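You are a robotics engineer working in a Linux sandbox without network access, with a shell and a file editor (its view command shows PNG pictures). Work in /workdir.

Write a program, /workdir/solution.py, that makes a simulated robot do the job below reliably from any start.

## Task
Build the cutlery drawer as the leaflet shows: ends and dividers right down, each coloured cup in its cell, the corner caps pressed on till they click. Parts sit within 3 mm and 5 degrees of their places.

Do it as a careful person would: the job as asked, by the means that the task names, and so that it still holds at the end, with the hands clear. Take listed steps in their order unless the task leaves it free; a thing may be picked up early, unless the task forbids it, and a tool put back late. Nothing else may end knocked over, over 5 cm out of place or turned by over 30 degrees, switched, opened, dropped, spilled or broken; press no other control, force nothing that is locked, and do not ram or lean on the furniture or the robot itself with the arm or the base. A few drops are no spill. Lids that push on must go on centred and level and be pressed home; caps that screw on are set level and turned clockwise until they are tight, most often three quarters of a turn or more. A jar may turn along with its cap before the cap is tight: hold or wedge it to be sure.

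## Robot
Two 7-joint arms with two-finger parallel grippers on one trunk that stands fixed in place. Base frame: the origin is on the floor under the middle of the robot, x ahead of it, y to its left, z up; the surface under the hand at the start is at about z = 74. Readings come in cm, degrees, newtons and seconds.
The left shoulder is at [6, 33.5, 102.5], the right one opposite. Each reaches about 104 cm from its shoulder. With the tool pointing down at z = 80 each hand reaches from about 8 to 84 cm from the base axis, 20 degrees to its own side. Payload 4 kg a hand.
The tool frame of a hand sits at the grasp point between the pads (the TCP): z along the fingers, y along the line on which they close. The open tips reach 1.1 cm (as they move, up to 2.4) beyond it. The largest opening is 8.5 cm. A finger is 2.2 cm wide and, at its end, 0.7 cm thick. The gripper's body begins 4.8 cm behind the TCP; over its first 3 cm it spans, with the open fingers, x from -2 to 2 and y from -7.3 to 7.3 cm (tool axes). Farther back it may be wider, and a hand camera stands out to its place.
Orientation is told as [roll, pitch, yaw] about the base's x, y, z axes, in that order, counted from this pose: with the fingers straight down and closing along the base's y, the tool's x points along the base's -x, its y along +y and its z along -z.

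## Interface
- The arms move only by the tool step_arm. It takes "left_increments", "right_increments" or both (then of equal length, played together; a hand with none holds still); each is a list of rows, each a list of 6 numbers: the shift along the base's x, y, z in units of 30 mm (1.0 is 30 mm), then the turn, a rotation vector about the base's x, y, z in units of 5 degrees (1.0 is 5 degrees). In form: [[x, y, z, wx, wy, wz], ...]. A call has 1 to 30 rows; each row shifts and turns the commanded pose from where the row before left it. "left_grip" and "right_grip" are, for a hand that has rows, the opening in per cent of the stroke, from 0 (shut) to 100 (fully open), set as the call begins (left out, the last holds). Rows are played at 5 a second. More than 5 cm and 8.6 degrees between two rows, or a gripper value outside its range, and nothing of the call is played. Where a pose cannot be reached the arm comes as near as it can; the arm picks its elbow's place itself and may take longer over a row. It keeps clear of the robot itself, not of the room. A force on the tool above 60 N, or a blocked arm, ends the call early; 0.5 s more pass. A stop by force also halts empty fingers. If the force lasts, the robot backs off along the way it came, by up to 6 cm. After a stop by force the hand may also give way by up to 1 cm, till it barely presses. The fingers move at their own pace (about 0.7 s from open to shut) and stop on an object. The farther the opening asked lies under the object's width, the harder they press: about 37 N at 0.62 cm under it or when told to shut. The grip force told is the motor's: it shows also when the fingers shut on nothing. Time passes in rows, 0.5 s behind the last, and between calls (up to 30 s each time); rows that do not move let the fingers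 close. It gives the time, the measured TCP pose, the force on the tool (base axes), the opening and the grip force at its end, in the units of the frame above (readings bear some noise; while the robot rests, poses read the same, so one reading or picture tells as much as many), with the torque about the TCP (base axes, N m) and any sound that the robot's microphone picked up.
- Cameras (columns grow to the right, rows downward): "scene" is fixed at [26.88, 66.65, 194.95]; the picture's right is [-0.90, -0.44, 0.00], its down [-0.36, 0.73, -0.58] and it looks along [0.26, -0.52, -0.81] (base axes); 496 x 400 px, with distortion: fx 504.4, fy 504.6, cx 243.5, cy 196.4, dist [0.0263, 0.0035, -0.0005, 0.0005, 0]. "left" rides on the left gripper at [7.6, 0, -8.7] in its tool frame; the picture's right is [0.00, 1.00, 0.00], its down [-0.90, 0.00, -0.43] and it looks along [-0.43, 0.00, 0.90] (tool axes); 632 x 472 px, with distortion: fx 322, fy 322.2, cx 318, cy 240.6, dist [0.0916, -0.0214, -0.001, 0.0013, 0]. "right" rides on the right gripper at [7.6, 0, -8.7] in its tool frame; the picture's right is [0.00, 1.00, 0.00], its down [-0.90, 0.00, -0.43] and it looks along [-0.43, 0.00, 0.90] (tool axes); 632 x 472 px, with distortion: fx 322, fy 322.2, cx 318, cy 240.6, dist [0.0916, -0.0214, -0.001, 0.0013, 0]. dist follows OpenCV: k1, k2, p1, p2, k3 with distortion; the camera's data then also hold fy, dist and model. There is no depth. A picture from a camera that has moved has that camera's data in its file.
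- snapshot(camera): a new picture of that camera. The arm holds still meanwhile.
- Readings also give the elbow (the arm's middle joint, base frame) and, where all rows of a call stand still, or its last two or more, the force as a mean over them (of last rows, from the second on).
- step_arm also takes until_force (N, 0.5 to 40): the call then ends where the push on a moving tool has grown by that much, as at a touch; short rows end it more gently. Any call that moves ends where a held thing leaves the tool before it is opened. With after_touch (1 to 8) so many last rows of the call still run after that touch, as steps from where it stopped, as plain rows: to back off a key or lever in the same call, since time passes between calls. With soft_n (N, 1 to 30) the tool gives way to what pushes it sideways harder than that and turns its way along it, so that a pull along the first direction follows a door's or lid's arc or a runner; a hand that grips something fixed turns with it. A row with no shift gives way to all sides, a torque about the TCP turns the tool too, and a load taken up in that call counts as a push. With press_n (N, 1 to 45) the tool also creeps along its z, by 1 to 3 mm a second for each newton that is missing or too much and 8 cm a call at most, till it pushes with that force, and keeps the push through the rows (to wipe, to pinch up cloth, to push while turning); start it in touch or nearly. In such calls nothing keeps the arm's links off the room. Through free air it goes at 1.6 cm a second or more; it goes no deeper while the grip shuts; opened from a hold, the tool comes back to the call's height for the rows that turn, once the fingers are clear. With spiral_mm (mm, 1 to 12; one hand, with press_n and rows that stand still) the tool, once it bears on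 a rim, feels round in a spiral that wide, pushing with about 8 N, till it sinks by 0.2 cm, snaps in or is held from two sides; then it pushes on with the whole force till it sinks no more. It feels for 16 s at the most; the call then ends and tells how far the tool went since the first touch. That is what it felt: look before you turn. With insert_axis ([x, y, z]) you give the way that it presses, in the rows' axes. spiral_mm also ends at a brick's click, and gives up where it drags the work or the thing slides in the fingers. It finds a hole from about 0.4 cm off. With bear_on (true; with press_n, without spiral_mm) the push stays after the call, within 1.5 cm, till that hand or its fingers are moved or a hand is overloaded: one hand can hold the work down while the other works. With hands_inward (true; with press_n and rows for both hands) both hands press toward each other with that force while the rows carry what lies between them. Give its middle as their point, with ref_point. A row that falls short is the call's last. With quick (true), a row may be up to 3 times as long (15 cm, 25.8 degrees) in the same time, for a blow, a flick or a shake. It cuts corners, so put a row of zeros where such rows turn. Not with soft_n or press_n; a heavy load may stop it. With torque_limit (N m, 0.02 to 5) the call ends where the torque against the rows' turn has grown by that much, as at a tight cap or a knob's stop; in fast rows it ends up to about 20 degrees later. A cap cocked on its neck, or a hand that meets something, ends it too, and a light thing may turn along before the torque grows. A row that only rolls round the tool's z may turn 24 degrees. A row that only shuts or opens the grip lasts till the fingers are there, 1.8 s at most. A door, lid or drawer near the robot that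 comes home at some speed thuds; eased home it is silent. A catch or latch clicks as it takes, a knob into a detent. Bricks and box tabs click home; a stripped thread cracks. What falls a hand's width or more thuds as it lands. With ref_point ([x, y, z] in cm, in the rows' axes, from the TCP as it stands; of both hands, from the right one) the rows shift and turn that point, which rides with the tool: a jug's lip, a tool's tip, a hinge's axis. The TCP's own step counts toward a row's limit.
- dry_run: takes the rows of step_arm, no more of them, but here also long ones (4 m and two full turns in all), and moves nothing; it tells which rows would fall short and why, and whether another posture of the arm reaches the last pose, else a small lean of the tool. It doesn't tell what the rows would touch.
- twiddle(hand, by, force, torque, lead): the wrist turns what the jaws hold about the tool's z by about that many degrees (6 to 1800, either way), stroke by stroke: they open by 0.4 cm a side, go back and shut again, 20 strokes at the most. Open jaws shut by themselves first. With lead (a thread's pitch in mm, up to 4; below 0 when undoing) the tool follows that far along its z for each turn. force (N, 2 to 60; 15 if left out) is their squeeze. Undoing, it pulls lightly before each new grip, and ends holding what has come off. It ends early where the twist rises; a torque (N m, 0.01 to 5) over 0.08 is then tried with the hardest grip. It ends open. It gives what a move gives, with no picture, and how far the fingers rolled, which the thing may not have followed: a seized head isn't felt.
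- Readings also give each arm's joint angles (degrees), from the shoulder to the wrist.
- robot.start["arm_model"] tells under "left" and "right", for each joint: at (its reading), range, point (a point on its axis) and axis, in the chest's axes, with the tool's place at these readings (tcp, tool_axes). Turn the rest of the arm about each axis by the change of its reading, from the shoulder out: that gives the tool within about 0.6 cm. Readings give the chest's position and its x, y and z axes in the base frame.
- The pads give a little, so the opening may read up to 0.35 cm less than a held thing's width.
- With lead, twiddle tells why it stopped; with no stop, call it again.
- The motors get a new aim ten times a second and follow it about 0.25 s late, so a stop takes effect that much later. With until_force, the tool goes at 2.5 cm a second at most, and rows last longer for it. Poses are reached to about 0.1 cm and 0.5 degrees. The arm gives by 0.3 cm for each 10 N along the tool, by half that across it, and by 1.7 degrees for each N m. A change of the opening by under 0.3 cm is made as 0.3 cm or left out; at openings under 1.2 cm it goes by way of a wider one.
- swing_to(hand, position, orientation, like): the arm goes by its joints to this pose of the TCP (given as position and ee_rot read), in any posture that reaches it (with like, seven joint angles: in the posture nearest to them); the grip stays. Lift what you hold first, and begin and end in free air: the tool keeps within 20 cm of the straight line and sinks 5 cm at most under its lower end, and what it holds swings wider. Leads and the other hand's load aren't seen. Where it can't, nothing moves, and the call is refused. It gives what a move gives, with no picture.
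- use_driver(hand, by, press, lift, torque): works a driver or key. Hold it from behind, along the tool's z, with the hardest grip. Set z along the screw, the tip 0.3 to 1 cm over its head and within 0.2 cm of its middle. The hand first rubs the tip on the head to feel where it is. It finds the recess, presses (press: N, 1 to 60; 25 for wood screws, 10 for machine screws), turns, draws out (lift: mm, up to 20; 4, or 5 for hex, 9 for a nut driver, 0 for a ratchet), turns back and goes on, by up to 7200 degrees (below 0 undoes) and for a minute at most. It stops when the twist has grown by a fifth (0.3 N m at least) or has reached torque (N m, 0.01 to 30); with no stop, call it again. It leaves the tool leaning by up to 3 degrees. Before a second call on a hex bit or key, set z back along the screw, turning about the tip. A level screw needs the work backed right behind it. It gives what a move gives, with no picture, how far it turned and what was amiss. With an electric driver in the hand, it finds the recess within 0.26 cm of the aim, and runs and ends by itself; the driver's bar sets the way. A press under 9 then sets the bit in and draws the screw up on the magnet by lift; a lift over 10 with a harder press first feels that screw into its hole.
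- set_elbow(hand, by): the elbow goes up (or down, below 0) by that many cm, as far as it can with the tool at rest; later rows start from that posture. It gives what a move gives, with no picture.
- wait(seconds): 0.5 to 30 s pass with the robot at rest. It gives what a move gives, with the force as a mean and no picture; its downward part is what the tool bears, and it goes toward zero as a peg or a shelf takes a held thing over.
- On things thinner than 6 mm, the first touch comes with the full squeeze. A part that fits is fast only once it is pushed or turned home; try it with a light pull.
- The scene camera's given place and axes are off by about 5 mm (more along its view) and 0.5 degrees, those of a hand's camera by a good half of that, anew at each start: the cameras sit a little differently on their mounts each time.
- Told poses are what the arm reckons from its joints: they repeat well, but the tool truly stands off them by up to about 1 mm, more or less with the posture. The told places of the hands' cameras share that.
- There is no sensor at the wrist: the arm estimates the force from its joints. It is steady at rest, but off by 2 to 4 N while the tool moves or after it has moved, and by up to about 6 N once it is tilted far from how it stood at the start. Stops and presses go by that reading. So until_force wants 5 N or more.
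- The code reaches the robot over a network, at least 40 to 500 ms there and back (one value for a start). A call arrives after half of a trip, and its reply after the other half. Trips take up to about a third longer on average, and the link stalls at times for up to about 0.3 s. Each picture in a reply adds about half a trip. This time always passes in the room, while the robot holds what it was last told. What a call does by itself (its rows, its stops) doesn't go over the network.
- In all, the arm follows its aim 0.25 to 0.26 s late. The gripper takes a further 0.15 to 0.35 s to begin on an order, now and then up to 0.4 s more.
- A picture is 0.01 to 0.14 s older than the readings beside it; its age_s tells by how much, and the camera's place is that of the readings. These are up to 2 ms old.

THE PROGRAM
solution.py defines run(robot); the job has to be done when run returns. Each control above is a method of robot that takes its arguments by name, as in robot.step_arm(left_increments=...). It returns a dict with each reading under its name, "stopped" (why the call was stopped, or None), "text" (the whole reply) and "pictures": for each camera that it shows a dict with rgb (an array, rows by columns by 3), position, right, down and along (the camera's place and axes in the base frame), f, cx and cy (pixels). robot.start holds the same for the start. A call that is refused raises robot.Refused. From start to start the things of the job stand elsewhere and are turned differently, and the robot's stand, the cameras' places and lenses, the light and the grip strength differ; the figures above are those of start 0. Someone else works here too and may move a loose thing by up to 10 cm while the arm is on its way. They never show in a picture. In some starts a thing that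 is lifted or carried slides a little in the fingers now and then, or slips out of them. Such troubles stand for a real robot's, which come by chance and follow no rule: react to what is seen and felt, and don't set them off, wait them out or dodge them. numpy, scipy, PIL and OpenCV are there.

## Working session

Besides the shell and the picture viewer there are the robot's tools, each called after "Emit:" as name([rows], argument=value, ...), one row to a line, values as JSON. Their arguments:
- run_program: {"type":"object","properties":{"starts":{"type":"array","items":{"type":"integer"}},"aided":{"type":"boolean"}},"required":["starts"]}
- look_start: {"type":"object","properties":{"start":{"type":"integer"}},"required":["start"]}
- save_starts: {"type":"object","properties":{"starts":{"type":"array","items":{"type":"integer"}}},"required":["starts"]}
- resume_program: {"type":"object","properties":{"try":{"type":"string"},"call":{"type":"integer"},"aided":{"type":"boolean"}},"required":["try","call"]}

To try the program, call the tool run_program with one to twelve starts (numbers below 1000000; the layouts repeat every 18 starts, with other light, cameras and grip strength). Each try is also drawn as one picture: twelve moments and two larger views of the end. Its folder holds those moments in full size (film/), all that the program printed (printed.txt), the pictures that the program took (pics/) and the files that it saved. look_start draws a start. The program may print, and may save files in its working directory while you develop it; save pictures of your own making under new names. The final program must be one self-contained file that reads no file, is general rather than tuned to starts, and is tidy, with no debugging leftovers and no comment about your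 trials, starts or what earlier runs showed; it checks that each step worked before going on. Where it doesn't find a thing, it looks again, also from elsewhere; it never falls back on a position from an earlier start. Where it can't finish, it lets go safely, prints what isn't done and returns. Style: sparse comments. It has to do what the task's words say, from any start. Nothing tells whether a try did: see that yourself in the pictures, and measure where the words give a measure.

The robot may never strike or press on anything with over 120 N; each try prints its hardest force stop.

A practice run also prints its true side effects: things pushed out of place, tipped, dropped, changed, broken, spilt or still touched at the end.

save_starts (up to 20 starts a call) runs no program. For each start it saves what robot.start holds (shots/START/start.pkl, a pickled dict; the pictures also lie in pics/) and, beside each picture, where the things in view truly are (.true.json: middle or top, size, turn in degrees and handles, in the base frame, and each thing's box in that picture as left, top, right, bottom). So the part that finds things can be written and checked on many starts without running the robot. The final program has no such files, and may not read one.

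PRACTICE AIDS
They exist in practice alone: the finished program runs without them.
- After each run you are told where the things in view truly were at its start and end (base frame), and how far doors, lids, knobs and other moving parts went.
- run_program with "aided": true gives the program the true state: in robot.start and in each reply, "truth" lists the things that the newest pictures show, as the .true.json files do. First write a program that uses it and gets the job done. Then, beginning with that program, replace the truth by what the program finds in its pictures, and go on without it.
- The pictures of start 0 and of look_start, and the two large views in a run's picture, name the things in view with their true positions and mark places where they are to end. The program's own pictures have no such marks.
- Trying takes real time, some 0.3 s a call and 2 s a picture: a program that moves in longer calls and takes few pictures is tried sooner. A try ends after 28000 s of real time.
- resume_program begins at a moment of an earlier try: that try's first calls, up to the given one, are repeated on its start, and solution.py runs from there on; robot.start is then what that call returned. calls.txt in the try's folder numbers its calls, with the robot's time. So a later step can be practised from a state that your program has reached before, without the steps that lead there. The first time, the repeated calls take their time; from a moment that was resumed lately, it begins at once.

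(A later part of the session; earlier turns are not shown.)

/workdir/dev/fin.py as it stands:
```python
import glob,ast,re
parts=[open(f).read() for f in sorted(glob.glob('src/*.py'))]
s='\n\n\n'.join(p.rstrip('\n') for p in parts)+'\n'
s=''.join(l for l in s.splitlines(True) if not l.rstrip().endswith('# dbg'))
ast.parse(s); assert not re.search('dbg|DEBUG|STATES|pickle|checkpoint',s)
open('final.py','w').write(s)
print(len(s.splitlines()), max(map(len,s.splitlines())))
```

```bash
cd /workdir/dev; python3 fin.py; cat src/a_base.py src/b_shapes.py
```

```text
2235 129
"""Builds the cutlery drawer: finds the parts with the hand cameras, fits their edges and sets them in."""
import collections
import contextlib
import copy
import functools
import itertools

import cv2
import numpy as np
from scipy.optimize import minimize
from scipy.spatial.transform import Rotation

X, Y, Z = np.eye(3)
DOWN = np.diag([-1.0, 1.0, -1.0])
HANDS = ("left", "right")
TABLE = 74.0


def rot(vec):
    return cv2.Rodrigues(np.radians(np.asarray(vec, float)))[0]


def rotvec(R):
    return Rotation.from_matrix(R).as_rotvec(degrees=True)


def pose(p=(0, 0, 0), R=None):
    T = np.eye(4)
    T[:3, 3] = p
    if R is not None:
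        T[:3, :3] = R
    return T


def shift(x=0.0, y=0.0, z=0.0):
    return pose((x, y, z))


def raised(T, height):
    return shift(z=height) @ T


def turn(x=0.0, y=0.0, z=0.0):
    return pose(R=rot((x, y, z)))


def standing(x, y, yaw, z=TABLE):
    return pose((x, y, z), rot(Z * yaw))


def inv(T):
    return pose(-T[:3, :3].T @ T[:3, 3], T[:3, :3].T)


def apply(T, P):
    return np.asarray(P, float) @ T[:3, :3].T + T[:3, 3]


def moved(T, step):
    """T shifted by step[:3] and turned about its own origin by step[3:], in the outer axes."""
    return pose(T[:3, 3] + step[:3], rot(step[3:]) @ T[:3, :3])


def gap(A, B):
    """The step that takes A to B."""
    return np.r_[B[:3, 3] - A[:3, 3], rotvec(B[:3, :3] @ A[:3, :3].T)]


def yaw_of(T):
    return np.degrees(np.arctan2(T[1, 0], T[0, 0]))


def tilt_of(T):
    return np.degrees(np.arccos(np.clip(T[2, 2], -1, 1)))


def norm(v):
    return float(np.linalg.norm(v))


def unit(v):
    return v / np.maximum(np.linalg.norm(v, axis=-1, keepdims=True), 1e-9)
# ---------------------------------------------------------------- shapes (cm; z up from the foot)

class Shape:
    """Boxes that fill a thing, and points along its edges with the normals of the two faces that meet there."""

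    def __init__(self, boxes, edges=()):
        self.boxes = np.array(boxes, float).reshape(-1, 3, 2)
        self.lo, self.hi = self.boxes[:, :, 0].min(0), self.boxes[:, :, 1].max(0)
        self.edges = list(edges)
        if self.edges:
            self.points, self.dirs, self.normals, self.radii, self.weights = map(np.array, zip(*self.edges))
        skin = []
        for box in self.boxes:
            step = np.clip(np.prod(np.ptp(box, axis=1)) ** (1 / 3) / 4, 0.5, 2.0)
            axes = [np.linspace(a, b, int((b - a) / step) + 2) for a, b in box]
            grid = np.stack(np.meshgrid(*axes), -1).reshape(-1, 3)
            skin.append(grid[((grid == box[:, 0]) | (grid == box[:, 1])).any(1)])
        self.skin = np.vstack(skin)
        self.middle = (self.lo + self.hi) / 2
        self.corners = np.array(list(itertools.product(*zip(self.lo, self.hi))))

    def distance(self, points):
        d = np.maximum(self.boxes[:, :, 0] - points[:, None], points[:, None] - self.boxes[:, :, 1])
        return (np.linalg.norm(np.maximum(d, 0), axis=2) + np.minimum(d.max(2), 0)).min(1)

    def hides(self, points, eye, pad):
        d = eye - points
        d = np.where(np.abs(d) < 1e-9, 1e-9, d)[:, None]
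        a = (self.boxes[:, :, 0] - pad - points[:, None]) / d
        b = (self.boxes[:, :, 1] + pad - points[:, None]) / d
        enter, leave = np.minimum(a, b).max(2), np.maximum(a, b).min(2)
        return ((leave > np.maximum(enter, 0)) & (enter < 1)).any(1)


def edge(a, b, n1, n2, radius=0.0, weight=1.0, step=0.4):
    a, b = np.array(a, float), np.array(b, float)
    count = max(1, int(norm(b - a) / step))
    return [(a + (b - a) * (i + 0.5) / count, (b - a) / norm(b - a), (n1, n2), radius, weight) for i in range(count)]


def carved(adds, cuts=(), bevel=0.07, edges=(), boxes=()):
    """The shape of some boxes less others."""
    adds, cuts = [np.reshape(np.array(b, float), (-1, 3, 2)) for b in (adds, cuts)]
    ticks = [np.unique(np.round(np.r_[adds[:, a], cuts[:, a]], 4)) for a in range(3)]
    full = np.zeros([len(t) + 1 for t in ticks], int)
    for value, group in ((1, adds), (0, cuts)):
        for box in group:
            full[tuple(slice(*(np.searchsorted(ticks[a], box[a] - 1e-3) + 1)) for a in range(3))] = value
    edges, boxes = list(edges), list(boxes)
    for a, b, c in ((0, 1, 2), (1, 2, 0), (2, 0, 1)):
        A, B, C = np.eye(3)[[a, b, c]]
        for j, k in itertools.product(range(len(ticks[b])), range(len(ticks[c]))):
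            at = 0
            for cells, run in itertools.groupby(map(tuple, full.transpose(a, b, c)[:, j:j + 2, k:k + 2].reshape(-1, 4))):
                length = len(list(run))
                if sum(cells) % 2:
                    convex = sum(cells) == 1
                    odd = cells.index(int(convex))
                    sign = 1 if convex else -1
                    base = B * ticks[b][j] + C * ticks[c][k]
                    edges += edge(base + A * ticks[a][at - 1], base + A * ticks[a][at + length - 1],
                                  B * sign * (1 - odd // 2 * 2), C * sign * (1 - odd % 2 * 2),
                                  bevel * convex, 1.0 if convex else 0.3)
                at += length
    left = full.copy()
    for low in np.argwhere(full):
        if left[tuple(low)]:
            high = low + 1
            for a in (0, 2, 1):
                while full[tuple(map(slice, low, high + np.eye(3, dtype=int)[a]))].all():
                    high[a] += 1
            left[tuple(map(slice, low, high))] = 0
            boxes.append([(ticks[a][low[a] - 1], ticks[a][high[a] - 1]) for a in range(3)])
    return Shape([np.reshape(b, (3, 2)) for b in boxes], edges)


def both_x(x0, x1, *rest):
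    return [(x0, x1, *rest), (-x1, -x0, *rest)]


def both_y(x0, x1, y0, y1, z0, z1):
    return [(x0, x1, y0, y1, z0, z1), (x0, x1, -y1, -y0, z0, z1)]


def ring(radius, z, slopes, weight=1.0, count=24):
    """A circle between two faces whose normals rise by these angles."""
    outs = [rot(Z * 360 * i / count) @ X for i in range(count)]
    return [(out * radius + Z * z, np.cross(Z, out), [out * np.cos(a) + Z * np.sin(a) for a in np.radians(slopes)], 0, weight)
            for out in outs]


def rod(a, b, radius, step):
    """The two outlines of a cylinder: one normal of zero marks them."""
    return sum((edge(a, b, Z * side, Z * 0, radius, 1.0, step) for side in (1, -1)), [])


def discs(radius, z0, z1):
    return [(-radius * np.cos(a), radius * np.cos(a), -radius * np.sin(a), radius * np.sin(a), z0, z1)
            for a in np.radians((15, 35, 55, 75))]


def cup_shape(top=2.8, foot=2.68, height=6.6, wall=0.25, corner=0.42, lip=0.11):
    edges, boxes = [], []
    for k in range(4):
        R = rot(Z * 90 * k)
        u, v = R @ X, R @ Y
        for half, z, normals, weight in ((top, height, (u, Z), 1.0), (top - wall, height, (-u, Z), 0.4),
                                         (foot, 0.0, (u, -Z), 0.5)):
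            edges += edge(u * half - v * 2.1 + Z * z, u * half + v * 2.1 + Z * z, *normals, lip, weight, 0.3)
        edges += edge((u + v) * foot + Z * 0.2, (u + v) * top + Z * (height - 0.1), u, v, corner, 0.7)
    for z0, z1 in ((0, 2.2), (2.2, 4.4), (4.4, height)):
        half = foot + (top - foot) * z0 / height - 0.05
        boxes += both_x(half - wall + 0.12, half, 0.2 - half, half - 0.2, z0, z1)
        boxes += both_y(0.2 - half, half - 0.2, half - wall + 0.12, half, z0, z1)
    return Shape(boxes + [(-2.4, 2.4, -2.4, 2.4, 0, 0.3)], edges)


def cap_shape(radius=1.05, height=1.3, top=0.95, shoulder=1.12, socket=0.27):
    return Shape(discs(top - 0.02, 0, height - 0.05),
                 ring(top, height, (90, 27)) + ring(radius, shoulder, (27, 0), 0.6) + ring(radius, 0, (0, -90), 0.6)
                 + ring(socket, 0, (-90, -90), 1.0, 12) + rod(Z * 0.1, Z * shoulder, radius, 0.15))


def stand_shape(half):
    return carved([(-half, half, -3.6, 3.6, 0, 0.5)] + both_x(half - 2, half, -3.6, 3.6, 0, 2),
                  both_y(-half, half, 1.9, 2.6, 0.5, 2))


def pad_shape(inner=4.27, grey=4.41, outer=4.92, half=1.1, tip=1.1, root=-2.65):
    """The open fingers' pads as their own camera sees them."""
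    edges = []
    for s in (1, -1):
        for x, y in ((-half, inner), (half, grey), (half, outer)):
            edges += edge((x, y * s, root + 0.3), (x, y * s, tip - 0.7), X, X, 0, 0.1, 0.15)
        for z in (root, tip - 0.35):
            edges += edge((half, (grey + 0.05) * s, z), (half, (outer - 0.05) * s, z), X, X, 0, 0.1, 0.04)
        edges += edge((-0.5, inner * s, tip), (0.5, inner * s, tip), X, X, 0, 0.1, 0.15)
    return Shape([(0, 0, 0, 0, 0, 0)], edges)


FLOOR, RIM, GROOVE = 0.8, 7.5, 0.72
CROSS_AT, END_AT, LONG_AT = (5.5, 11.9), 18.6, 3.2
PIN_X, PIN_Y, PIN_TOP = 18.6, 10.1, 8.2
SLOTS = [(x - GROOVE / 2, x + GROOVE / 2) for x in CROSS_AT]
PANEL_GROOVES = both_y(0.2, 0.6, LONG_AT - GROOVE / 2, LONG_AT + GROOVE / 2, 0, 6.7)
PANEL = (-0.6, 0.6, -9.65, 9.65, 0, 6.7)
SHAPES = {
    "shell": carved(both_y(-20, 20, 9.3, 10.8, 0, RIM) + [(-20, 20, -9.3, 9.3, 0, FLOOR)],
                    [box for x0, x1 in SLOTS + [(17.94, 19.26), (-19.26, -17.94)]
                     for box in both_y(x0, x1, 9.3, 9.71, FLOOR, RIM)]),
    "back": carved([PANEL], PANEL_GROOVES),
    "front": carved([PANEL, (-1.5, -0.6, -8, 8, 0, 6.0), (-3.1, -1.5, -12.3, 12.3, 0, 9.2)], PANEL_GROOVES,
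                    edges=rod((-5.63, -4, 4.98), (-5.63, 4, 4.98), 0.44, 0.3),
                    boxes=[(-6.0, -5.3, -5, 5, 4.65, 5.3)] + both_y(-5.3, -3.1, 4.4, 5.2, 4.65, 5.3)),
    "cross": carved([(-9.65, 9.65, -0.3, 0.3, 0, 5.5)],
                    both_x(LONG_AT - GROOVE / 2, LONG_AT + GROOVE / 2, -0.3, 0.3, 2.7, 5.5)),
    "long": carved([(-18.35, 18.35, -0.3, 0.3, 0, 5.5)], [(x0, x1, -0.3, 0.3, 0, 2.8) for x0, x1 in SLOTS]),
    "cup": cup_shape(),
    "cap": cap_shape(),
    "long stand": stand_shape(16.2),
    "short stand": stand_shape(8.2),
    "leaflet": carved([(-20.9, 20.9, 0, 0.3, 0, 30.2)], bevel=0.0),
    "pads": pad_shape(),
}


def dabs(*boxes):
    """Points on the faces of boxes, clear of their edges."""
    points = []
    for box, a in itertools.product(np.reshape(boxes, (-1, 3, 2)), range(3)):
        spans = np.ptp(box, axis=1)
        axes = [np.linspace(*box[i], 2 * int(spans[i] / max(0.6, spans.max() / 12)) + 3)[1::2] for i in range(3)]
        axes[a] = box[a]
        points.append(np.stack(np.meshgrid(*axes), -1).reshape(-1, 3))
    return np.vstack(points)


PAINTED = {"shell": (-17, 17, -8.5, 8.5, FLOOR, FLOOR), "back": PANEL, "front": (-3.1, -1.5, -12.3, 12.3, 0, 9.2),
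           "cross": (-9.65, 9.65, -0.3, 0.3, 0, 5.5), "long": (-18.35, 18.35, -0.3, 0.3, 0, 5.5),
           "cup": (-2.7, 2.7, -2.7, 2.7, 0, 6.6), "cap": (-0.7, 0.7, -0.7, 0.7, 0, 1.3)}
DABS = {kind: dabs(box) for kind, box in PAINTED.items()}
SOLIDS = {kind: Shape([box]) for kind, box in PAINTED.items()}
SQUARE = np.array([(x, y, 0) for x in (-1, -0.4, 0.4, 1) for y in (-1, -0.4, 0.4, 1) if abs(x) != abs(y)])
# points on the rim of a thing's opening, and points within it
MOUTHS = {"cup": (SQUARE * 2.67 + Z * 6.65, SQUARE * 1.8 + Z * 6.65),
          "cap": (SQUARE * 0.65 - Z * 0.05, SQUARE * (0.12, 0.18, 0) - Z * 0.05)}


def tip_reach(width):
    """How far the fingertips stand out beyond the TCP."""
    return np.sqrt(5.75 ** 2 - (width / 2 - 0.57) ** 2) - 3.3


@functools.lru_cache(None)
def hand_shape(width, camera=True):
    y, z = width / 2, tip_reach(width)
    boxes = (both_y(-1.1, 1.1, y, y + 0.8, z - 3.75, z - 0.25) + both_y(-0.85, 0.85, y, y + 0.8, z - 0.25, z)
             + both_y(-0.8, 0.8, y + 0.8, y + 1.35, z - 3, z - 0.9)
             + both_y(-1.4, 1.4, y + 0.5, y + 2.4, z - 5.2, z - 3) + both_y(-2, 2, y, y + 3.3, -8.5, z - 4.2)
             + [(-2, 2, -y - 0.1, y + 0.1, -8.5, -5.2), (-3, 3, -6.4, 6.4, -10, -6.4), (-4, 4, -4, 4, -14, -8.5),
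                (-6.6, -4, -2.2, 2.2, -13.5, -7.8), (-4.6, 4.6, -4.6, 4.6, -34, -14)])
    return Shape(boxes + [(4, 10.5, -2.6, 2.6, -12.5, -7.6), (4, 8, -4.6, 4.6, -18, -13.5)] * camera)
```

```bash
cd /workdir/dev; cat src/e_arms.py
```

```text
# ---------------------------------------------------------------- the arms

SHOULDER = {"left": np.array([6.0, 33.5, 102.5]), "right": np.array([6.0, -33.5, 102.5])}
SIDE = {"left": 1, "right": -1}
UPPER_ARM, FOREARM, WRIST, STRETCH, STOOP, OPEN = 42.08, 31.43, 30.95, 72.6, 9.0, 8.5
PARKING, ELBOW_UP = np.array([31, 70, 100]), [-54, 21, 0, 89, 0, 70, 0]
HAND_BALLS = np.array([(0, 3, -1, 3), (0, -3, -1, 3), (0, 3, -6, 4), (0, -3, -6, 4), (0, 0, -11, 5.5), (7.5, 0, -10, 4),
                       (-5, 0, -10, 3.5), (0, 0, -18, 5.5), (6, 0, -16, 4.5), (0, 0, -25, 5.5), (0, 0, -31, 6.5)])
# extra height, a bow toward the robot, and whether the tool stands upright on the way
DETOURS = ((0, 0, 0), (0, 0, 1), (4, 0, 0), (0, 10, 0), (4, 8, 1), (9, 0, 0), (5, 10, 0), (9, 0, 1), (15, 0, 0), (11, 12, 1),
           (5, 22, 0), (5, 22, 1), (21, 8, 0), (17, 20, 1))


class Trouble(Exception):
    pass


FAULTS = (Trouble, ValueError, IndexError, cv2.error)


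def tool_pose(p, twist=0.0, swing=(0, 0, 0)):
    return pose(p, rot(swing) @ rot(Z * twist) @ DOWN)


def twist_and_swing(T):
    axis = np.array([T[1, 2], -T[0, 2], 0.0])
    swing = axis / max(norm(axis), 1e-9) * np.degrees(np.arccos(np.clip(-T[2, 2], -1, 1)))
    return yaw_of(rot(-swing) @ T[:3, :3] @ DOWN), swing


def viewing(target, heading, elevation, distance, roll=0.0, pan=0.0):
    """The tool pose whose camera has the target just clear of the fingers."""
    R = rot(Z * heading) @ rot(Y * (elevation - 64.5)) @ DOWN @ MOUNT[:3, :3] @ rot(Z * roll)
    return pose(np.asarray(target) + distance * (0.17 * R[:, 1] - R[:, 2]), R @ rot(Y * pan)) @ inv(MOUNT)


def posture(hand, T):
    """With the elbow up: the shoulder-wrist distance, the wrist's bend, its roll from the stop, and the elbow."""
    span = T[..., :3, 3] - WRIST * T[..., :3, 2] - SHOULDER[hand]
    length = np.linalg.norm(span, axis=-1, keepdims=True)
    along = np.clip((UPPER_ARM ** 2 - FOREARM ** 2 + length ** 2) / (2 * length), 0, UPPER_ARM - 0.1)
    elbow = span * along / length + unit(Z - span * span[..., 2:] / length ** 2) * np.sqrt(UPPER_ARM ** 2 - along ** 2)
    x, y, z = np.einsum("...i,...ij->j...", unit(elbow - span), T[..., :3, :3])
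    return length[..., 0], np.degrees(np.arctan2(np.hypot(x, y), -z)), np.degrees(np.arctan2(y, x)) % 360, SHOULDER[hand] + elbow


def reach_limits(height):
    """How near and how far the wrist may be at that height over the shoulder; nearer, the upper arm tips over."""
    near = STOOP + np.sqrt(np.maximum(FOREARM ** 2 - (UPPER_ARM - 1 - height) ** 2, 0))
    return near, np.sqrt(np.maximum(STRETCH ** 2 - height ** 2, 0))


def strain(hand, T):
    """How awkward poses are for an arm; infinite where they are out of reach."""
    length, bend, roll, _ = posture(hand, T)
    span = T[..., :3, 3] - WRIST * T[..., :3, 2] - SHOULDER[hand]
    cramp = reach_limits(span[..., 2])[0] - np.linalg.norm(span[..., :2], axis=-1)
    spare = 180 - abs(roll - 180)
    excesses = ((length - 68) / 3, (35 - bend) / 12, (70 - spare) / 35, (cramp + 2) / 4)
    cost = sum(np.maximum(0, excess) ** 2 for excess in excesses)
    return np.where((26 < length) & (length < STRETCH) & (cramp < 6) & (10 < bend) & (bend < 112) & (spare > 16), cost, np.inf)


def within_reach(hand, T):
    span = T[:3, 3] - WRIST * T[:3, 2] - SHOULDER[hand]
    near, far = reach_limits(span[2])
    return shift(*unit(span[:2]) * (np.clip(norm(span[:2]), near, far - 0.01) - norm(span[:2]))) @ T


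def balls(hand, T, elbow=None):
    """An arm as spheres: x, y, z and radius."""
    elbow = posture(hand, T)[3] if elbow is None else elbow
    links = np.r_[np.linspace(T[:3, 3] - WRIST * T[:3, 2], elbow, 5)[1:], np.linspace(elbow, SHOULDER[hand], 5)[1:]]
    return np.r_[np.c_[apply(T, HAND_BALLS[:, :3]), HAND_BALLS[:, 3]], np.c_[links, np.full(len(links), 6.0)]]


def ball_gap(A, B):
    return (np.linalg.norm(A[:, None, :3] - B[:, :3], axis=2) - A[:, 3:] - B[:, 3]).min()


def clearance(points, things, most=3.0):
    """The least distance of the points from the things, if under `most`."""
    for thing in things:
        shape, corners = thing.shape, apply(thing.T, thing.shape.corners)
        near = points[points[:, 2] < corners[:, 2].max() + most]
        near = apply(inv(thing.T), near[((near > corners.min(0) - most) & (near < corners.max(0) + most)).all(1)])
        near = near[((near > shape.lo - most) & (near < shape.hi + most)).all(1)]
        if len(near):
            most = min(most, shape.distance(near).min())
        if most <= 0:
            break
    return most


def cells(points):
    """Where points lie on a map of the table, a centimetre to the cell."""
    return tuple(np.clip(np.round(points[..., axis] + 100).astype(int), 0, 229) for axis in (0, 1))


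def terrain(things):
    heights = np.full((230, 230), TABLE, np.float32)
    for thing in things:
        points = apply(thing.T, thing.shape.skin)
        np.maximum.at(heights, cells(points), points[:, 2])
    return heights


def arched(heights):
    """The lowest arch over the heights."""
    steps = np.arange(len(heights))
    piers = [0]
    while piers[-1] < steps[-1]:
        at = piers[-1]
        piers.append(at + 1 + np.argmax((heights[at + 1:] - heights[at]) / (steps[at + 1:] - at)))
    return np.interp(steps, piers, heights[piers])


def between(A, B, step, angle=8.0):
    change = gap(A, B)
    count = int(max(norm(change[:3]) / step, norm(change[3:]) / angle)) + 1
    return [moved(A, change * (i + 1) / count) for i in range(count)]


def rows_of(poses):
    return [(gap(A, B) / (3, 3, 3, 5, 5, 5)).tolist() for A, B in zip(poses, poses[1:])]


class Arm:
    """One arm, its camera and what it holds. Every move starts from the measured pose."""

    def __init__(self, robot, hand, things):
        self.robot, self.hand, self.things = robot, hand, things
        self.camera, self.mate, self.last_view, self.heard = Camera(), None, None, ""
        self.load, self.grasp, self.hold, self.squeezed, self.fumbles = None, None, None, OPEN, 0
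        self.read(robot.start)

    def read(self, reply):
        hand = self.hand
        turned = Rotation.from_euler("xyz", reply[hand + "_ee_rot"], degrees=True).as_matrix()
        self.put(pose(reply[hand + "_position"], turned @ DOWN))
        self.width = reply[hand + "_width"]
        self.force = np.array(reply[hand + "_contact_force"])
        self.joints = np.array(reply[hand + "_joint angles"])
        self.roll, self.flipped = 180 - SIDE[hand] * self.joints[6], self.joints[5] < 0
        self.elbow = np.array(reply[hand + "_elbow"])
        self.heard += str(reply.get("heard", ""))
        self.clock = reply["clock"]  # dbg

    def put(self, T):
        self.T = T
        if self.load:
            self.load.T = T @ inv(self.hold)

    @contextlib.contextmanager
    def supposed_at(self, T):
        before = self.T
        self.put(T)
        try:
            yield
        finally:
            self.put(before)

    def slack(self):
        """How far the load may have shifted and turned in the fingers."""
        if self.load.kind == "cap":
            return self.load.loosened((0.05, 0.05, 0.3, 1.0, 1.0, 0.1))
        return self.load.loosened((0.3, 0.08, 0.3, 0.6, 2.2, 0.6), self.T[:3, :3])

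    def headroom(self):
        """How high the load is carried over things: about as far as it can slide down in the fingers."""
        return max(1.8, self.grasp.depth * self.grasp.seats - 0.3)

    def take(self, thing, grasp):
        self.load, self.grasp, self.hold, self.fumbles = thing, grasp, grasp.T, 0

    def drop(self):
        """Notes that the load has gone from the fingers."""
        thing, self.load = self.load, None
        thing.lost = True
        dbg("    dropped at", thing.T[:3, 3])  # dbg
        raise Trouble(f"the {thing.name} slipped out")

    def play(self, poses, width=None, **options):
        """Runs through the poses; tells whether something stopped the arm."""
        rows = rows_of([self.T] + poses)
        if width is not None:
            options[self.hand + "_grip"] = float(np.clip(width / OPEN * 100, 0, 100))
        for first in range(0, len(rows), 30):
            try:
                reply = self.robot.step_arm(**{self.hand + "_increments": rows[first:first + 30]}, **options)
            except self.robot.Refused as refusal:
                raise Trouble(f"a move was refused: {refusal}") from None
            self.read(reply)
            self.mate.read(reply)
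            if reply["stopped"] or "heard" in reply: dbg("   ", self.hand, reply["clock"], str(reply["stopped"]).replace("the force on the tool changed by as much as was asked; the commanded pose now lies on the row's line, as far along as the tool got", "force")[:170], reply.get("heard", ""), self.force, self.width)  # dbg
            for arm in (self, self.mate):
                if arm.load and (arm.width < arm.squeezed - 0.3 or arm is self and "left the tool" in str(reply["stopped"])):
                    arm.drop()
            if reply["stopped"]:
                return True
            if norm(gap(self.T, poses[min(first + 30, len(rows)) - 1])[:3]) > 3:
                dbg("    short", [l for l in reply["text"].split("\n") if "row" in l], reply[self.hand + "_joint angles"])  # dbg
                return True
        return False

    def line(self, goal, step=2.0, rest=1, **options):
        return self.play(between(self.T, goal, step) + [goal] * rest, **options)

    def grip(self, width):
        self.play([self.T] * 2, width)
        self.squeezed = self.width

    def look(self):
        picture = self.robot.snapshot(camera=self.hand)["pictures"][self.hand]
        view = View(picture, self.camera, self.width)
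        view.blockers = [(hand_shape(round(self.mate.width, 1)), self.mate.T, 0.3)]
        if self.last_view and norm(gap(self.last_view.tool, view.tool)) < 0.3:
            view.error = self.last_view.error
        self.last_view = view
        self.put(view.tool)
        dump(self)  # dbg
        return view

    def imagine(self, T):
        view = copy.copy(self.last_view)
        view.tool, view.error, view.width = T, np.zeros(6), self.width if self.load else OPEN
        view.blockers = [(hand_shape(round(self.mate.width, 1)), self.mate.T, 0.3)]
        return view

    def obstacles(self):
        return [t for t in self.things if t is not self.load and not t.lost]

    def apart(self, poses):
        """How near the arm and its load come to the other arm."""
        mate = balls(self.mate.hand, self.mate.T, self.mate.elbow)
        load = apply(inv(self.hold), self.load.shape.skin[::20]) if self.load else np.zeros((1, 3))
        return min(ball_gap(np.r_[balls(self.hand, T), np.c_[apply(T, load), np.zeros(len(load))]], mate) for T in poses)

    def skin(self, width):
        """Points on the hand and its load, in the tool's axes."""
        hand = hand_shape(round(width, 1)).skin
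        return np.r_[hand, apply(inv(self.hold), self.load.shape.skin[::2])] if self.load else hand

    def room(self, poses, width):
        """How near the hand and its load come to the things and the table."""
        skin = self.skin(width)
        points = np.vstack([apply(T, skin) for T in poses])
        return min(clearance(points, self.obstacles()), points[:, 2].min() - TABLE)

    def can_follow(self, poses):
        some = poses[::-1][::len(poses) // 30 + 1][::-1]
        try:
            return "short" not in self.robot.dry_run(**{self.hand + "_increments": rows_of([self.T] + some)})["text"]
        except self.robot.Refused:
            return False

    def route(self, goal, width, least_bend=0):
        """Up, across and down, a load as low as is safe, with the wrist turning the way its stop allows."""
        (twist, swing), (last_twist, last_swing) = twist_and_swing(self.T), twist_and_swing(goal)
        spin = last_twist - twist
        spin += 360 * round(((posture(self.hand, goal)[2] + 180 * self.flipped) % 360 - self.roll - spin) / 360)
        start, end, skin = self.T[:3, 3], goal[:3, 3], self.skin(width)
        near_things = min(self.room([self.T], width), self.room([goal], width), 1.3) - 0.3
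        near_mate = min(self.apart([self.T, goal]) - 0.3, 3)
        floor = cv2.dilate(terrain(self.obstacles()), cv2.getStructuringElement(cv2.MORPH_ELLIPSE, (7, 7)))
        floor = floor + self.headroom() + 1.5 * (self.load.kind == "front") if self.load else np.maximum(floor + 2.5, TABLE + 9)
        pace, twirl = (2.2, 4.4) if self.load else (4.4, 8.0)
        # a panel stays level, and does not turn in the fingers, if the tool's lean goes round with it
        veers = (spin, 0) if self.load and self.load.kind not in ROUND else (0,)
        for veer, (lift, inward, upright) in itertools.product(veers, DETOURS):
            change = rot(Z * -veer) @ last_swing - swing
            turning = abs(spin) + (norm(swing) + norm(last_swing) if upright else norm(change))
            count = int(max((norm(end - start) + 2 * inward) / pace, turning / twirl)) + 2
            shares = np.linspace(0, 1, count + 1)
            across = [within_reach(self.hand, tool_pose(start + (end - start) * s - X * inward * bow, twist + spin * s,
                                                        rot(Z * veer * s) @ (swing + change * s) * (1 - upright * bow)))
                      for s, bow in zip(shares, np.sin(np.pi * shares))]
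            lifts = arched(np.array([max(lift, (floor[cells(p)] - p[:, 2]).max()) for p in (apply(T, skin) for T in across)]))
            across = [within_reach(self.hand, raised(T, height)) for T, height in zip(across, lifts)]
            up, down = between(self.T, across[0], min(pace, 3)), between(across[-1], goal, min(pace, 3))
            across = [T for A, B in zip(across, across[1:]) for T in between(A, B, 4.8, 8.5)]
            path = up + up[-1:] * int(lifts[0] > 0.5) + across + across[-1:] * int(lifts[-1] > 0.5) + down
            bends = posture(self.hand, np.array([self.T] + path))[1]
            bent = bends.min() >= min(least_bend, bends[0] - 3, bends[-1] - 3)
            if bent and self.apart(path) > near_mate and self.room(path, width) > near_things:
                if self.can_follow(path):
                    if self.load and self.load.kind not in ROUND and norm(swing) > 12 and abs(spin) > 60: dbg("    carry", veer, spin, lift, inward, upright, max(tilt_of(T @ inv(self.hold)) for T in path))  # dbg
                    return path
                dbg("    cannot follow", self.hand, veer, lift, inward, upright)  # dbg
        return None

    def follow(self, path, width=None):
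        """Goes along a route; tells whether the hand got there."""
        stopped = self.play(path + path[-1:], width)
        if stopped and not self.load:
            self.line(self.T @ shift(z=-2))
        miss = gap(self.T, path[-1])
        if norm(self.elbow - posture(self.hand, self.T)[3]) > 18 or self.joints[1] < 5 or self.flipped: dbg("    elbow off", self.hand, self.clock, self.elbow, posture(self.hand, self.T)[3], self.joints, self.T[:3, 3])  # dbg
        if norm(miss[:3]) > 1.0 or norm(miss[3:]) > 3: dbg("    travel miss", self.hand, miss, self.roll, posture(self.hand, path[-1])[:3])  # dbg
        return not stopped and norm(miss[:3]) < 1.0 and norm(miss[3:]) < 3

    def visit(self, goal):
        """Tries once to get the open hand to a pose, without straightening the wrist, which may flip it."""
        if self.flipped:
            self.park()
        free = strain(self.hand, goal) < np.inf and self.apart([goal]) > 3 and self.room([goal], OPEN) > 2
        path = free and self.route(goal, OPEN, 17)
        return bool(path) and self.follow(path, OPEN)

    def travel(self, goal, width=None):
        for _ in range(4):
            if self.flipped:
                self.park()
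            if not self.mate.load and self.apart([goal]) < 4:
                self.mate.park()
            widest = max(self.width, width or 0)
            path = self.route(goal, widest, 14) or self.route(goal, widest)
            if path and self.follow(path, width):
                return
            if not path and not self.mate.load and not self.mate.parked():
                self.mate.park()
            elif not path and self.load:
                break
            elif not path and self.parked():
                self.unwind()
            elif not path:
                self.park()
        raise Trouble(f"the {self.hand} hand has no free way")

    def stand_by(self):
        """Takes the load to the arm's own side, well above the things."""
        height = max(self.T[2, 3], self.T[2, 3] + TABLE + 12 - apply(self.load.T, self.load.shape.corners)[:, 2].min())
        poses = [(abs(yaw) / 30, pose((x, 40 * SIDE[self.hand], height), rot(Z * yaw) @ self.T[:3, :3]))
                 for x in (40, 48, 56, 64) for yaw in range(-90, 91, 30)]
        self.travel(min(poses, key=lambda p: p[0] + strain(self.hand, p[1]))[1])

    def parked(self):
        return norm(self.T[:3, 3] - PARKING * (1, SIDE[self.hand], 1)) < 2

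    def sidestep(self, goal):
        """A short straight way that gains room from the other arm, or else ground toward the goal."""
        twist, swing = twist_and_swing(self.T)
        ends = [within_reach(self.hand, tool_pose(self.T[:3, 3] + 8 * unit(np.array(way)), twist, swing * share))
                for way in itertools.product((-1, 0, 1), repeat=3) for share in (1, 0.6)]
        near_mate, near_things = min(self.apart([self.T]) - 0.3, 2), min(self.room([self.T], self.width), 2.5) - 0.3
        ends.sort(key=lambda T: norm(gap(T, goal)[:3]) / 2 - min(self.apart([T]), 8) + min(strain(self.hand, T), 12) / 4)
        for path in (between(self.T, end, 2.5) for end in ends[:30]):
            if self.apart(path) > near_mate and self.room(path, self.width) > near_things and self.can_follow(path):
                return path
        return None

    def park(self, tries=9):
        """Takes an empty hand out of the way; if the other one bars it, the two give way by turns."""
        for attempt in range(tries):
            if self.parked() or self.load:
                break
            twist = 45 * SIDE[self.hand] + np.clip(self.roll, 70, 290) + 180 * self.flipped
            goal = tool_pose(PARKING * (1, SIDE[self.hand], 1), twist)
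            if attempt % 2:
                self.mate.park(1)
            if path := self.route(goal, self.width) or self.sidestep(goal):
                self.follow(path)
        twisted = self.flipped or self.joints[1] < 0 or norm(self.elbow - posture(self.hand, self.T)[3]) > 17
        if twisted and self.parked() and not self.load:
            self.unwind()

    def unwind(self):
        """Swings a parked arm into the posture that the plans count on."""
        with contextlib.suppress(self.robot.Refused):
            self.read(self.robot.swing_to(hand=self.hand, position=(PARKING * (1.0, SIDE[self.hand], 1)).tolist(),
                                          orientation=[0, 0, -135 * SIDE[self.hand]], like=ELBOW_UP))
        dbg("    unwound", self.hand, self.joints)  # dbg
```

```bash
cd /workdir/dev; cat src/f_plan.py
```

```text
# ---------------------------------------------------------------- planning

# an edge to grip: a point on it, the way out, the line on which the fingers close, and what is tried there
Edge = collections.namedtuple("Edge", "point out closing width depths alongs leans")
Grasp = collections.namedtuple("Grasp", "cost T width depth seats swings", defaults=[False, False])
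Move = collections.namedtuple("Move", "cost arm grasp start end goal onward", defaults=[None] * 6)
SPREAD, NEAR = (0, 6.4, -6.4), (0, 3.2, -3.2)


def plate_edges(normal, thickness, height, alongs):
    return ([Edge(Z * height, Z, normal, thickness, (3.4,), alongs, 45), Edge(Z * 0, -Z, normal, thickness, (3.4,), SPREAD, 18)]
            + [Edge((out * thickness + Z * height) / 2, out, Z, height, (thickness - 0.07, thickness - 0.22), SPREAD, 18)
               for out in (normal, -normal)])


HANDLE = Edge((-6.1, 0, 5.0), -X, Z, 0.8, (2.0,), (0,), 18)
# the first edge of each part is the one by which it is set in
EDGES = {"back": plate_edges(X, 1.2, 6.7, SPREAD), "cross": plate_edges(Y, 0.6, 5.5, SPREAD),
         "long": plate_edges(Y, 0.6, 5.5, (0, 2, -3, -6.4, 8.7, -10)),
         "front": [Edge((-2.3, 0, 9.2), Z, X, 1.6, (2.25,), NEAR, 45), Edge((-1.25, 0, 0), -Z, X, 3.7, (3.0,), NEAR, 18),
                   Edge((0.6, 0, 3.35), X, Z, 6.7, (1.6,), NEAR, 18), HANDLE],
         "cup": [Edge(Z * 6.6, Z, Y, 5.6, (1.8,), (0,), 45)], "cap": [Edge(Z * 1.3, Z, Y, 2.1, (1.1, 0.75), (0,), 36)]}
# parts that can be gripped from all round: the width, and how far the fingertips go past the middle
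ROUND = {"cup": (5.5, (0.6,)), "cap": (2.1, (0.7, 0.38, 0.0))}
CAP_ROLLS = (0, 9, -9, 18, -18, 27, -27)
CUP_DROP, LET_GO, SLACKS = 2.2, 0.9, (2.2, 1.5, 0.8)
REGRIP, HANDOVER = 3.0, 9.0
AIR = np.array([pose(spot, R) for R in Rotation.random(700, 0).as_matrix()
                for spot in itertools.product((44, 54), (-12, 0, 12), (90, 99))])


def alike(thing, T):
    """The poses in which a thing looks the same."""
    count = {"cross": 2, "cup": 4, "cap": 36}.get(thing.kind, 1)
    return [T @ turn(z=360 * i / count) for i in range(count)]


@functools.lru_cache(None)
def grasps(kind):
    """Tool poses in a part's axes, leaning about the line on which the fingers close."""
    found = []
    for rank, e in enumerate(EDGES[kind]):
        frame = pose(e.point, np.stack([np.cross(e.closing, e.out), e.closing, e.out], 1))
        twists = (0,) if kind in ROUND else (0, 180)
        for twist, along, depth, lean in itertools.product(twists, e.alongs, e.depths, range(-e.leans, e.leans + 1, 9)):
            slope = np.radians(lean)
            tip = shift(along - 0.5 * depth * np.tan(slope), 0, 1.1 * abs(np.sin(slope)) - depth)
            T = frame @ tip @ pose(R=rot(Y * lean) @ rot(Z * twist) @ DOWN) @ shift(z=-tip_reach(e.width))
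            cost = (lean / (12 if rank else 25)) ** 2 + 0.4 * abs(along) + e.depths[0] - depth
            cost += 3 * (SHAPES[kind].distance(apply(T, [MOUNT[:3, 3]]))[0] < 2.2)
            found.append(Grasp(cost, T, e.width, depth, rank == 0, e is HANDLE))
    if kind in ROUND:
        shape, (width, pasts) = SHAPES[kind], ROUND[kind]
        for angle, past in itertools.product(range(0, 360, 15), pasts):
            T = pose(shape.middle, rot(Y * angle) @ DOWN) @ shift(z=past - tip_reach(width))
            found.append(Grasp(1 + 2 * (pasts[0] - past), T, width, shape.hi.max() / 2 + past + 1))
    return found


def release_poses(thing, seat):
    """Where the fingers may let a part go for it to end on its seat, with a cost for each."""
    if thing.kind == "cap":
        return [((roll / 9) ** 2, raised(T, 0.1 + 0.017 * abs(roll)) @ turn(x=roll))
                for T in alike(thing, seat) for roll in CAP_ROLLS]
    return [(0, raised(T, CUP_DROP * (thing.kind == "cup"))) for T in alike(thing, seat)]


def backed_off(tools, distance):
    """Tools drawn back off a thing: as nearly upward as their fingers allow."""
    tools = tools.copy()
    tools[..., :3, 3] += unit(Z - tools[..., :3, 1] * tools[..., 2:3, 1]) * distance
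    return tools


def misgiving(tools, mishaps):
    """The cost of trying again near where it has gone wrong before."""
    return sum(3 * np.exp(-(((tools - T)[..., :3, :] / (0.6, 0.6, 0.6, 3)) ** 2).sum((-1, -2))) for T in mishaps)


def effort(arm, tools, mishaps):
    """The cost of working at these poses."""
    awkward = (strain(arm.hand, tools) + strain(arm.hand, backed_off(tools, 8))) / 2
    return awkward + 4 * tools[..., 2, 1] ** 2 + misgiving(tools, mishaps)


def above_table(tools, width):
    boxes = hand_shape(round(width, 1)).boxes
    up = tools[..., 2, :3]
    return tools[..., 2, 3] - TABLE + (up @ boxes.mean(2).T - np.abs(up) @ np.ptp(boxes, axis=2).T / 2).min(-1)


def fits_in(tool, widths, obstacles, margin=0.1):
    """Whether the hand has room at these openings and distances off the pose."""
    return all(clearance(apply(backed_off(tool, off), hand_shape(round(min(width, OPEN), 1)).skin), obstacles, 0.8)
               >= margin + off / 12 for width, off in widths)


def opening(tool, grasp, obstacles):
    """The widest opening with which the fingers get round a thing, or None."""
    for width in np.minimum(np.add(grasp.width, SLACKS), OPEN):
        if fits_in(tool, ((grasp.width, 0), (width, 0), (width, 3)), obstacles) and above_table(tool, width) > 0:
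            return width
    return None


def blind(tool, obstacles):
    """Whether something hides the place of a grip from the hand's camera as it comes near."""
    spot, eye = apply(tool, [Z * 1.2]), apply(backed_off(tool, 3), MOUNT[:3, 3])
    return any(t.shape.hides(apply(inv(t.T), spot), apply(inv(t.T), eye), 0.0)[0] for t in obstacles)


def can_let_go(tool, grasp, obstacles):
    return fits_in(tool, ((grasp.width + LET_GO, 0.25), (grasp.width, 0), (grasp.width + LET_GO, 3)), obstacles)


def spots_on(table):
    return np.argwhere(table[::4, ::4]) * 4.0 - 100


def room_between(obstacles):
    """A map of the distance from the nearest thing."""
    return cv2.distanceTransform((terrain(obstacles) < TABLE + 0.2).astype(np.uint8), cv2.DIST_L2, 3)


def free_places(thing, table, obstacles):
    """Poses on the known part of the table that a part may be put down in, with a cost for each."""
    spots, room, places = spots_on(table), room_between(obstacles), []
    lying = round(tilt_of(thing.T) / 90) * 90
    for roll in {0, 90 * bool(lying), lying} if thing.kind in ROUND else {0}:
        yaws = range(0, 360, 20) if roll == 90 or thing.kind not in ROUND else (0, 30, 60)[:3 if thing.kind == "cup" else 1]
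        for spot, rest in itertools.product(spots, [turn(z=yaw) @ resting(thing, roll) for yaw in yaws]):
            T = shift(*spot) @ rest
            under = cells(apply(T, thing.shape.skin[::7]))
            free = room[under].min()
            if free > (3.5 if thing.kind in ROUND else 2.2) and table[under].mean() > 0.9:
                places.append((max(0, 6 - free) / 2 + norm(gap(T, thing.T)[:2]) / 40, T))
    return places


class Planner:
    """Finds the first move of the cheapest chain of grips that gets a part to one of its goals."""

    def __init__(self, arms, thing):
        self.thing, self.holder = thing, next((arm for arm in arms if arm.load is thing), None)
        self.obstacles = [t for t in arms[0].things if t is not thing and not t.lost]
        self.grips = [(arm, grasp) for arm in arms for grasp in grasps(thing.kind)]
        if self.holder:
            self.takes = [(np.inf, None)] * len(self.grips) + [(0, thing.T)]
            self.grips.append((self.holder, self.holder.grasp._replace(cost=0, T=self.holder.hold)))
        else:
            self.takes = [self.easiest(*grip, [(0, T) for T in alike(thing, thing.T)], True) for grip in self.grips]
        self.fees = np.array([grasp.cost for _, grasp in self.grips])
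        self.first = self.fees + [cost for cost, _ in self.takes]
        self.meetings, self.air_costs = {}, {}

    def costs(self, arm, grasp, poses, taking):
        tools = poses @ grasp.T
        height = above_table(tools, grasp.width)
        clear = height > (0.02 if taking or self.thing.kind != "cap" else -0.9)
        return np.where(clear, effort(arm, tools, self.thing.mishaps) + 30 * np.maximum(0, -0.3 - height), np.inf)

    def easiest(self, arm, grasp, places, taking):
        """The cheapest of the places at which the arm can take the part that way, or let it go."""
        costs = self.costs(arm, grasp, np.array([T for _, T in places]), taking) + [cost for cost, _ in places]
        best = (np.inf, None)
        for i in np.argsort(costs):
            if costs[i] >= best[0]:
                break
            tool = places[i][1] @ grasp.T
            width = opening(tool, grasp, self.obstacles) if taking else can_let_go(tool, grasp, self.obstacles)
            cost = costs[i]
            if taking and width:
                cost += 2 * max(0, min(OPEN, grasp.width + 1.5) - width) + 3 * blind(tool, self.obstacles)
            if width and cost < best[0]:
                best = (cost, places[i][1])
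        return best

    def move(self, g, cost, end, goal, onward=None):
        return Move(cost, *self.grips[g], self.takes[g][1], end, goal, onward)

    def put_away(self, table):
        cost, T = self.easiest(*self.grips[-1], free_places(self.thing, table, self.obstacles) or [(np.inf, np.eye(4))], False)
        return self.move(-1, cost, "table", T)

    def meeting(self, give, take):
        """Where in the air one grip can pass the part to the other, and the cost."""
        (giver, old), (taker, new) = self.grips[give], self.grips[take]
        hand = Thing("hand", "pads", old.T)
        hand.shape = hand_shape(round(min(old.width + 1.5, OPEN), 1))
        skin = hand_shape(round(new.width + SLACKS[0], 1)).skin
        if clearance(np.vstack([apply(new.T @ shift(z=-off), skin) for off in (0, 4)]), [hand], 1) < 0.9:
            return np.inf, None
        costs = self.aloft(give) + self.aloft(take)
        for i in np.argsort(costs)[:20]:
            tools = AIR[i] @ old.T, AIR[i] @ new.T
            points = np.r_[apply(AIR[i], self.thing.shape.skin), apply(tools[0], hand.shape.skin), apply(tools[1], skin)]
            ours, theirs = balls(giver.hand, tools[0]), balls(taker.hand, tools[1] @ shift(z=-10))
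            if (costs[i] < np.inf and min(clearance(points, self.obstacles), points[:, 2].min() - TABLE) > 2.5
                    and ball_gap(ours, theirs) > 0.5 and ball_gap(ours[7:], balls(taker.hand, tools[1])[7:]) > 4
                    and strain(taker.hand, tools[1] @ shift(z=-10)) < np.inf):
                return HANDOVER + costs[i], AIR[i]
        return np.inf, None

    def aloft(self, g):
        """What it costs to hold the part with that grip at each of the poses in the air."""
        if g not in self.air_costs:
            arm, grasp = self.grips[g]
            tools = AIR @ grasp.T
            slant, bend = 1 + tools[:, 2, 2], posture(arm.hand, tools)[1]
            costs = strain(arm.hand, tools) + 3 * slant ** 2 + np.maximum(0, bend / 7 - 12) ** 2 + (AIR[:, 2, 3] - TABLE) / 25
            steady = (slant < 0.8) & (tools[:, 0, 2] < 0.55) & (np.abs(tools[:, 2, 1]) < (0.2 if grasp.swings else 1))
            self.air_costs[g] = np.where(steady, costs + misgiving(tools, self.thing.mishaps), np.inf)
        return self.air_costs[g]

    def plan(self, goals, table):
        puts = [self.easiest(arm, grasp, goals, False) if grasp.seats else (np.inf, None) for arm, grasp in self.grips]
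        last = np.array([cost for cost, _ in puts])
        g = np.argmin(self.first + last)
        direct = self.move(g, self.first[g] + last[g], "seat", puts[g][1])
        places = direct.cost > 6 and self.first.min() + last.min() < np.inf and free_places(self.thing, table, self.obstacles)
        if not places:
            return direct
        poses = np.array([alike(self.thing, T)[::3 if self.thing.kind == "cap" else 1] for _, T in places])
        lay, lift = (np.array([self.costs(*grip, poses, taking) for grip in self.grips]) for taking in (False, True))
        tolls = np.array([cost for cost, _ in places]) + REGRIP + 2 * (self.thing.kind in ("cross", "long"))
        passes = self.passes()
        for _ in range(400):
            to_go, laying, lifting = last, lay.min(2), lift.min(2)
            for _ in range(3):
                onward = lifting + (self.fees + to_go)[:, None]
                by_table = laying + onward.min(0) + tolls
                to_go = np.minimum(last, by_table.min(1))
            by_air = passes + self.fees + to_go
            g = np.argmin(self.first + np.minimum(to_go, by_air.min(1)))
            total, take = self.first[g] + min(to_go[g], by_air[g].min()), np.argmin(by_air[g])
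            if total >= direct.cost:
                break
            move, sound = None, True
            if by_air[g, take] < to_go[g]:
                if (g, take) not in self.meetings:
                    passes[g, take], self.meetings[g, take] = self.meeting(g, take)
                    continue
                move, g = self.move(g, total, "air", self.meetings[g, take], self.grips[take][1]), take
            for _ in range(3):
                if sound and to_go[g] < last[g]:
                    s = np.argmin(by_table[g])
                    h = np.argmin(onward[:, s])
                    a, b = np.argmin(lay[g, s]), np.argmin(lift[h, s])
                    move = move or self.move(g, total, "table", poses[s, a])
                    if not can_let_go(poses[s, a] @ self.grips[g][1].T, self.grips[g][1], self.obstacles):
                        lay[g, s, a], sound = np.inf, False
                    if not opening(poses[s, b] @ self.grips[h][1].T, self.grips[h][1], self.obstacles):
                        lift[h, s, b], sound = np.inf, False
                    tolls[s] += not sound
                    g = h
            if sound and move:
                return move
        return direct

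    def passes(self):
        """The least that passing the part from each grip to each other one may cost."""
        passes = np.full((len(self.grips),) * 2, np.inf)
        for give, take in itertools.product(np.flatnonzero(self.first < np.inf), range(len(self.grips) - bool(self.holder))):
            (giver, old), (taker, new) = self.grips[give], self.grips[take]
            useful = self.thing.kind not in ROUND and giver is not taker and new.seats and not old.seats
            if useful and norm(gap(old.T, new.T)[:3]) > 5:
                passes[give, take] = HANDOVER + (self.aloft(give) + self.aloft(take)).min()
        return passes
```

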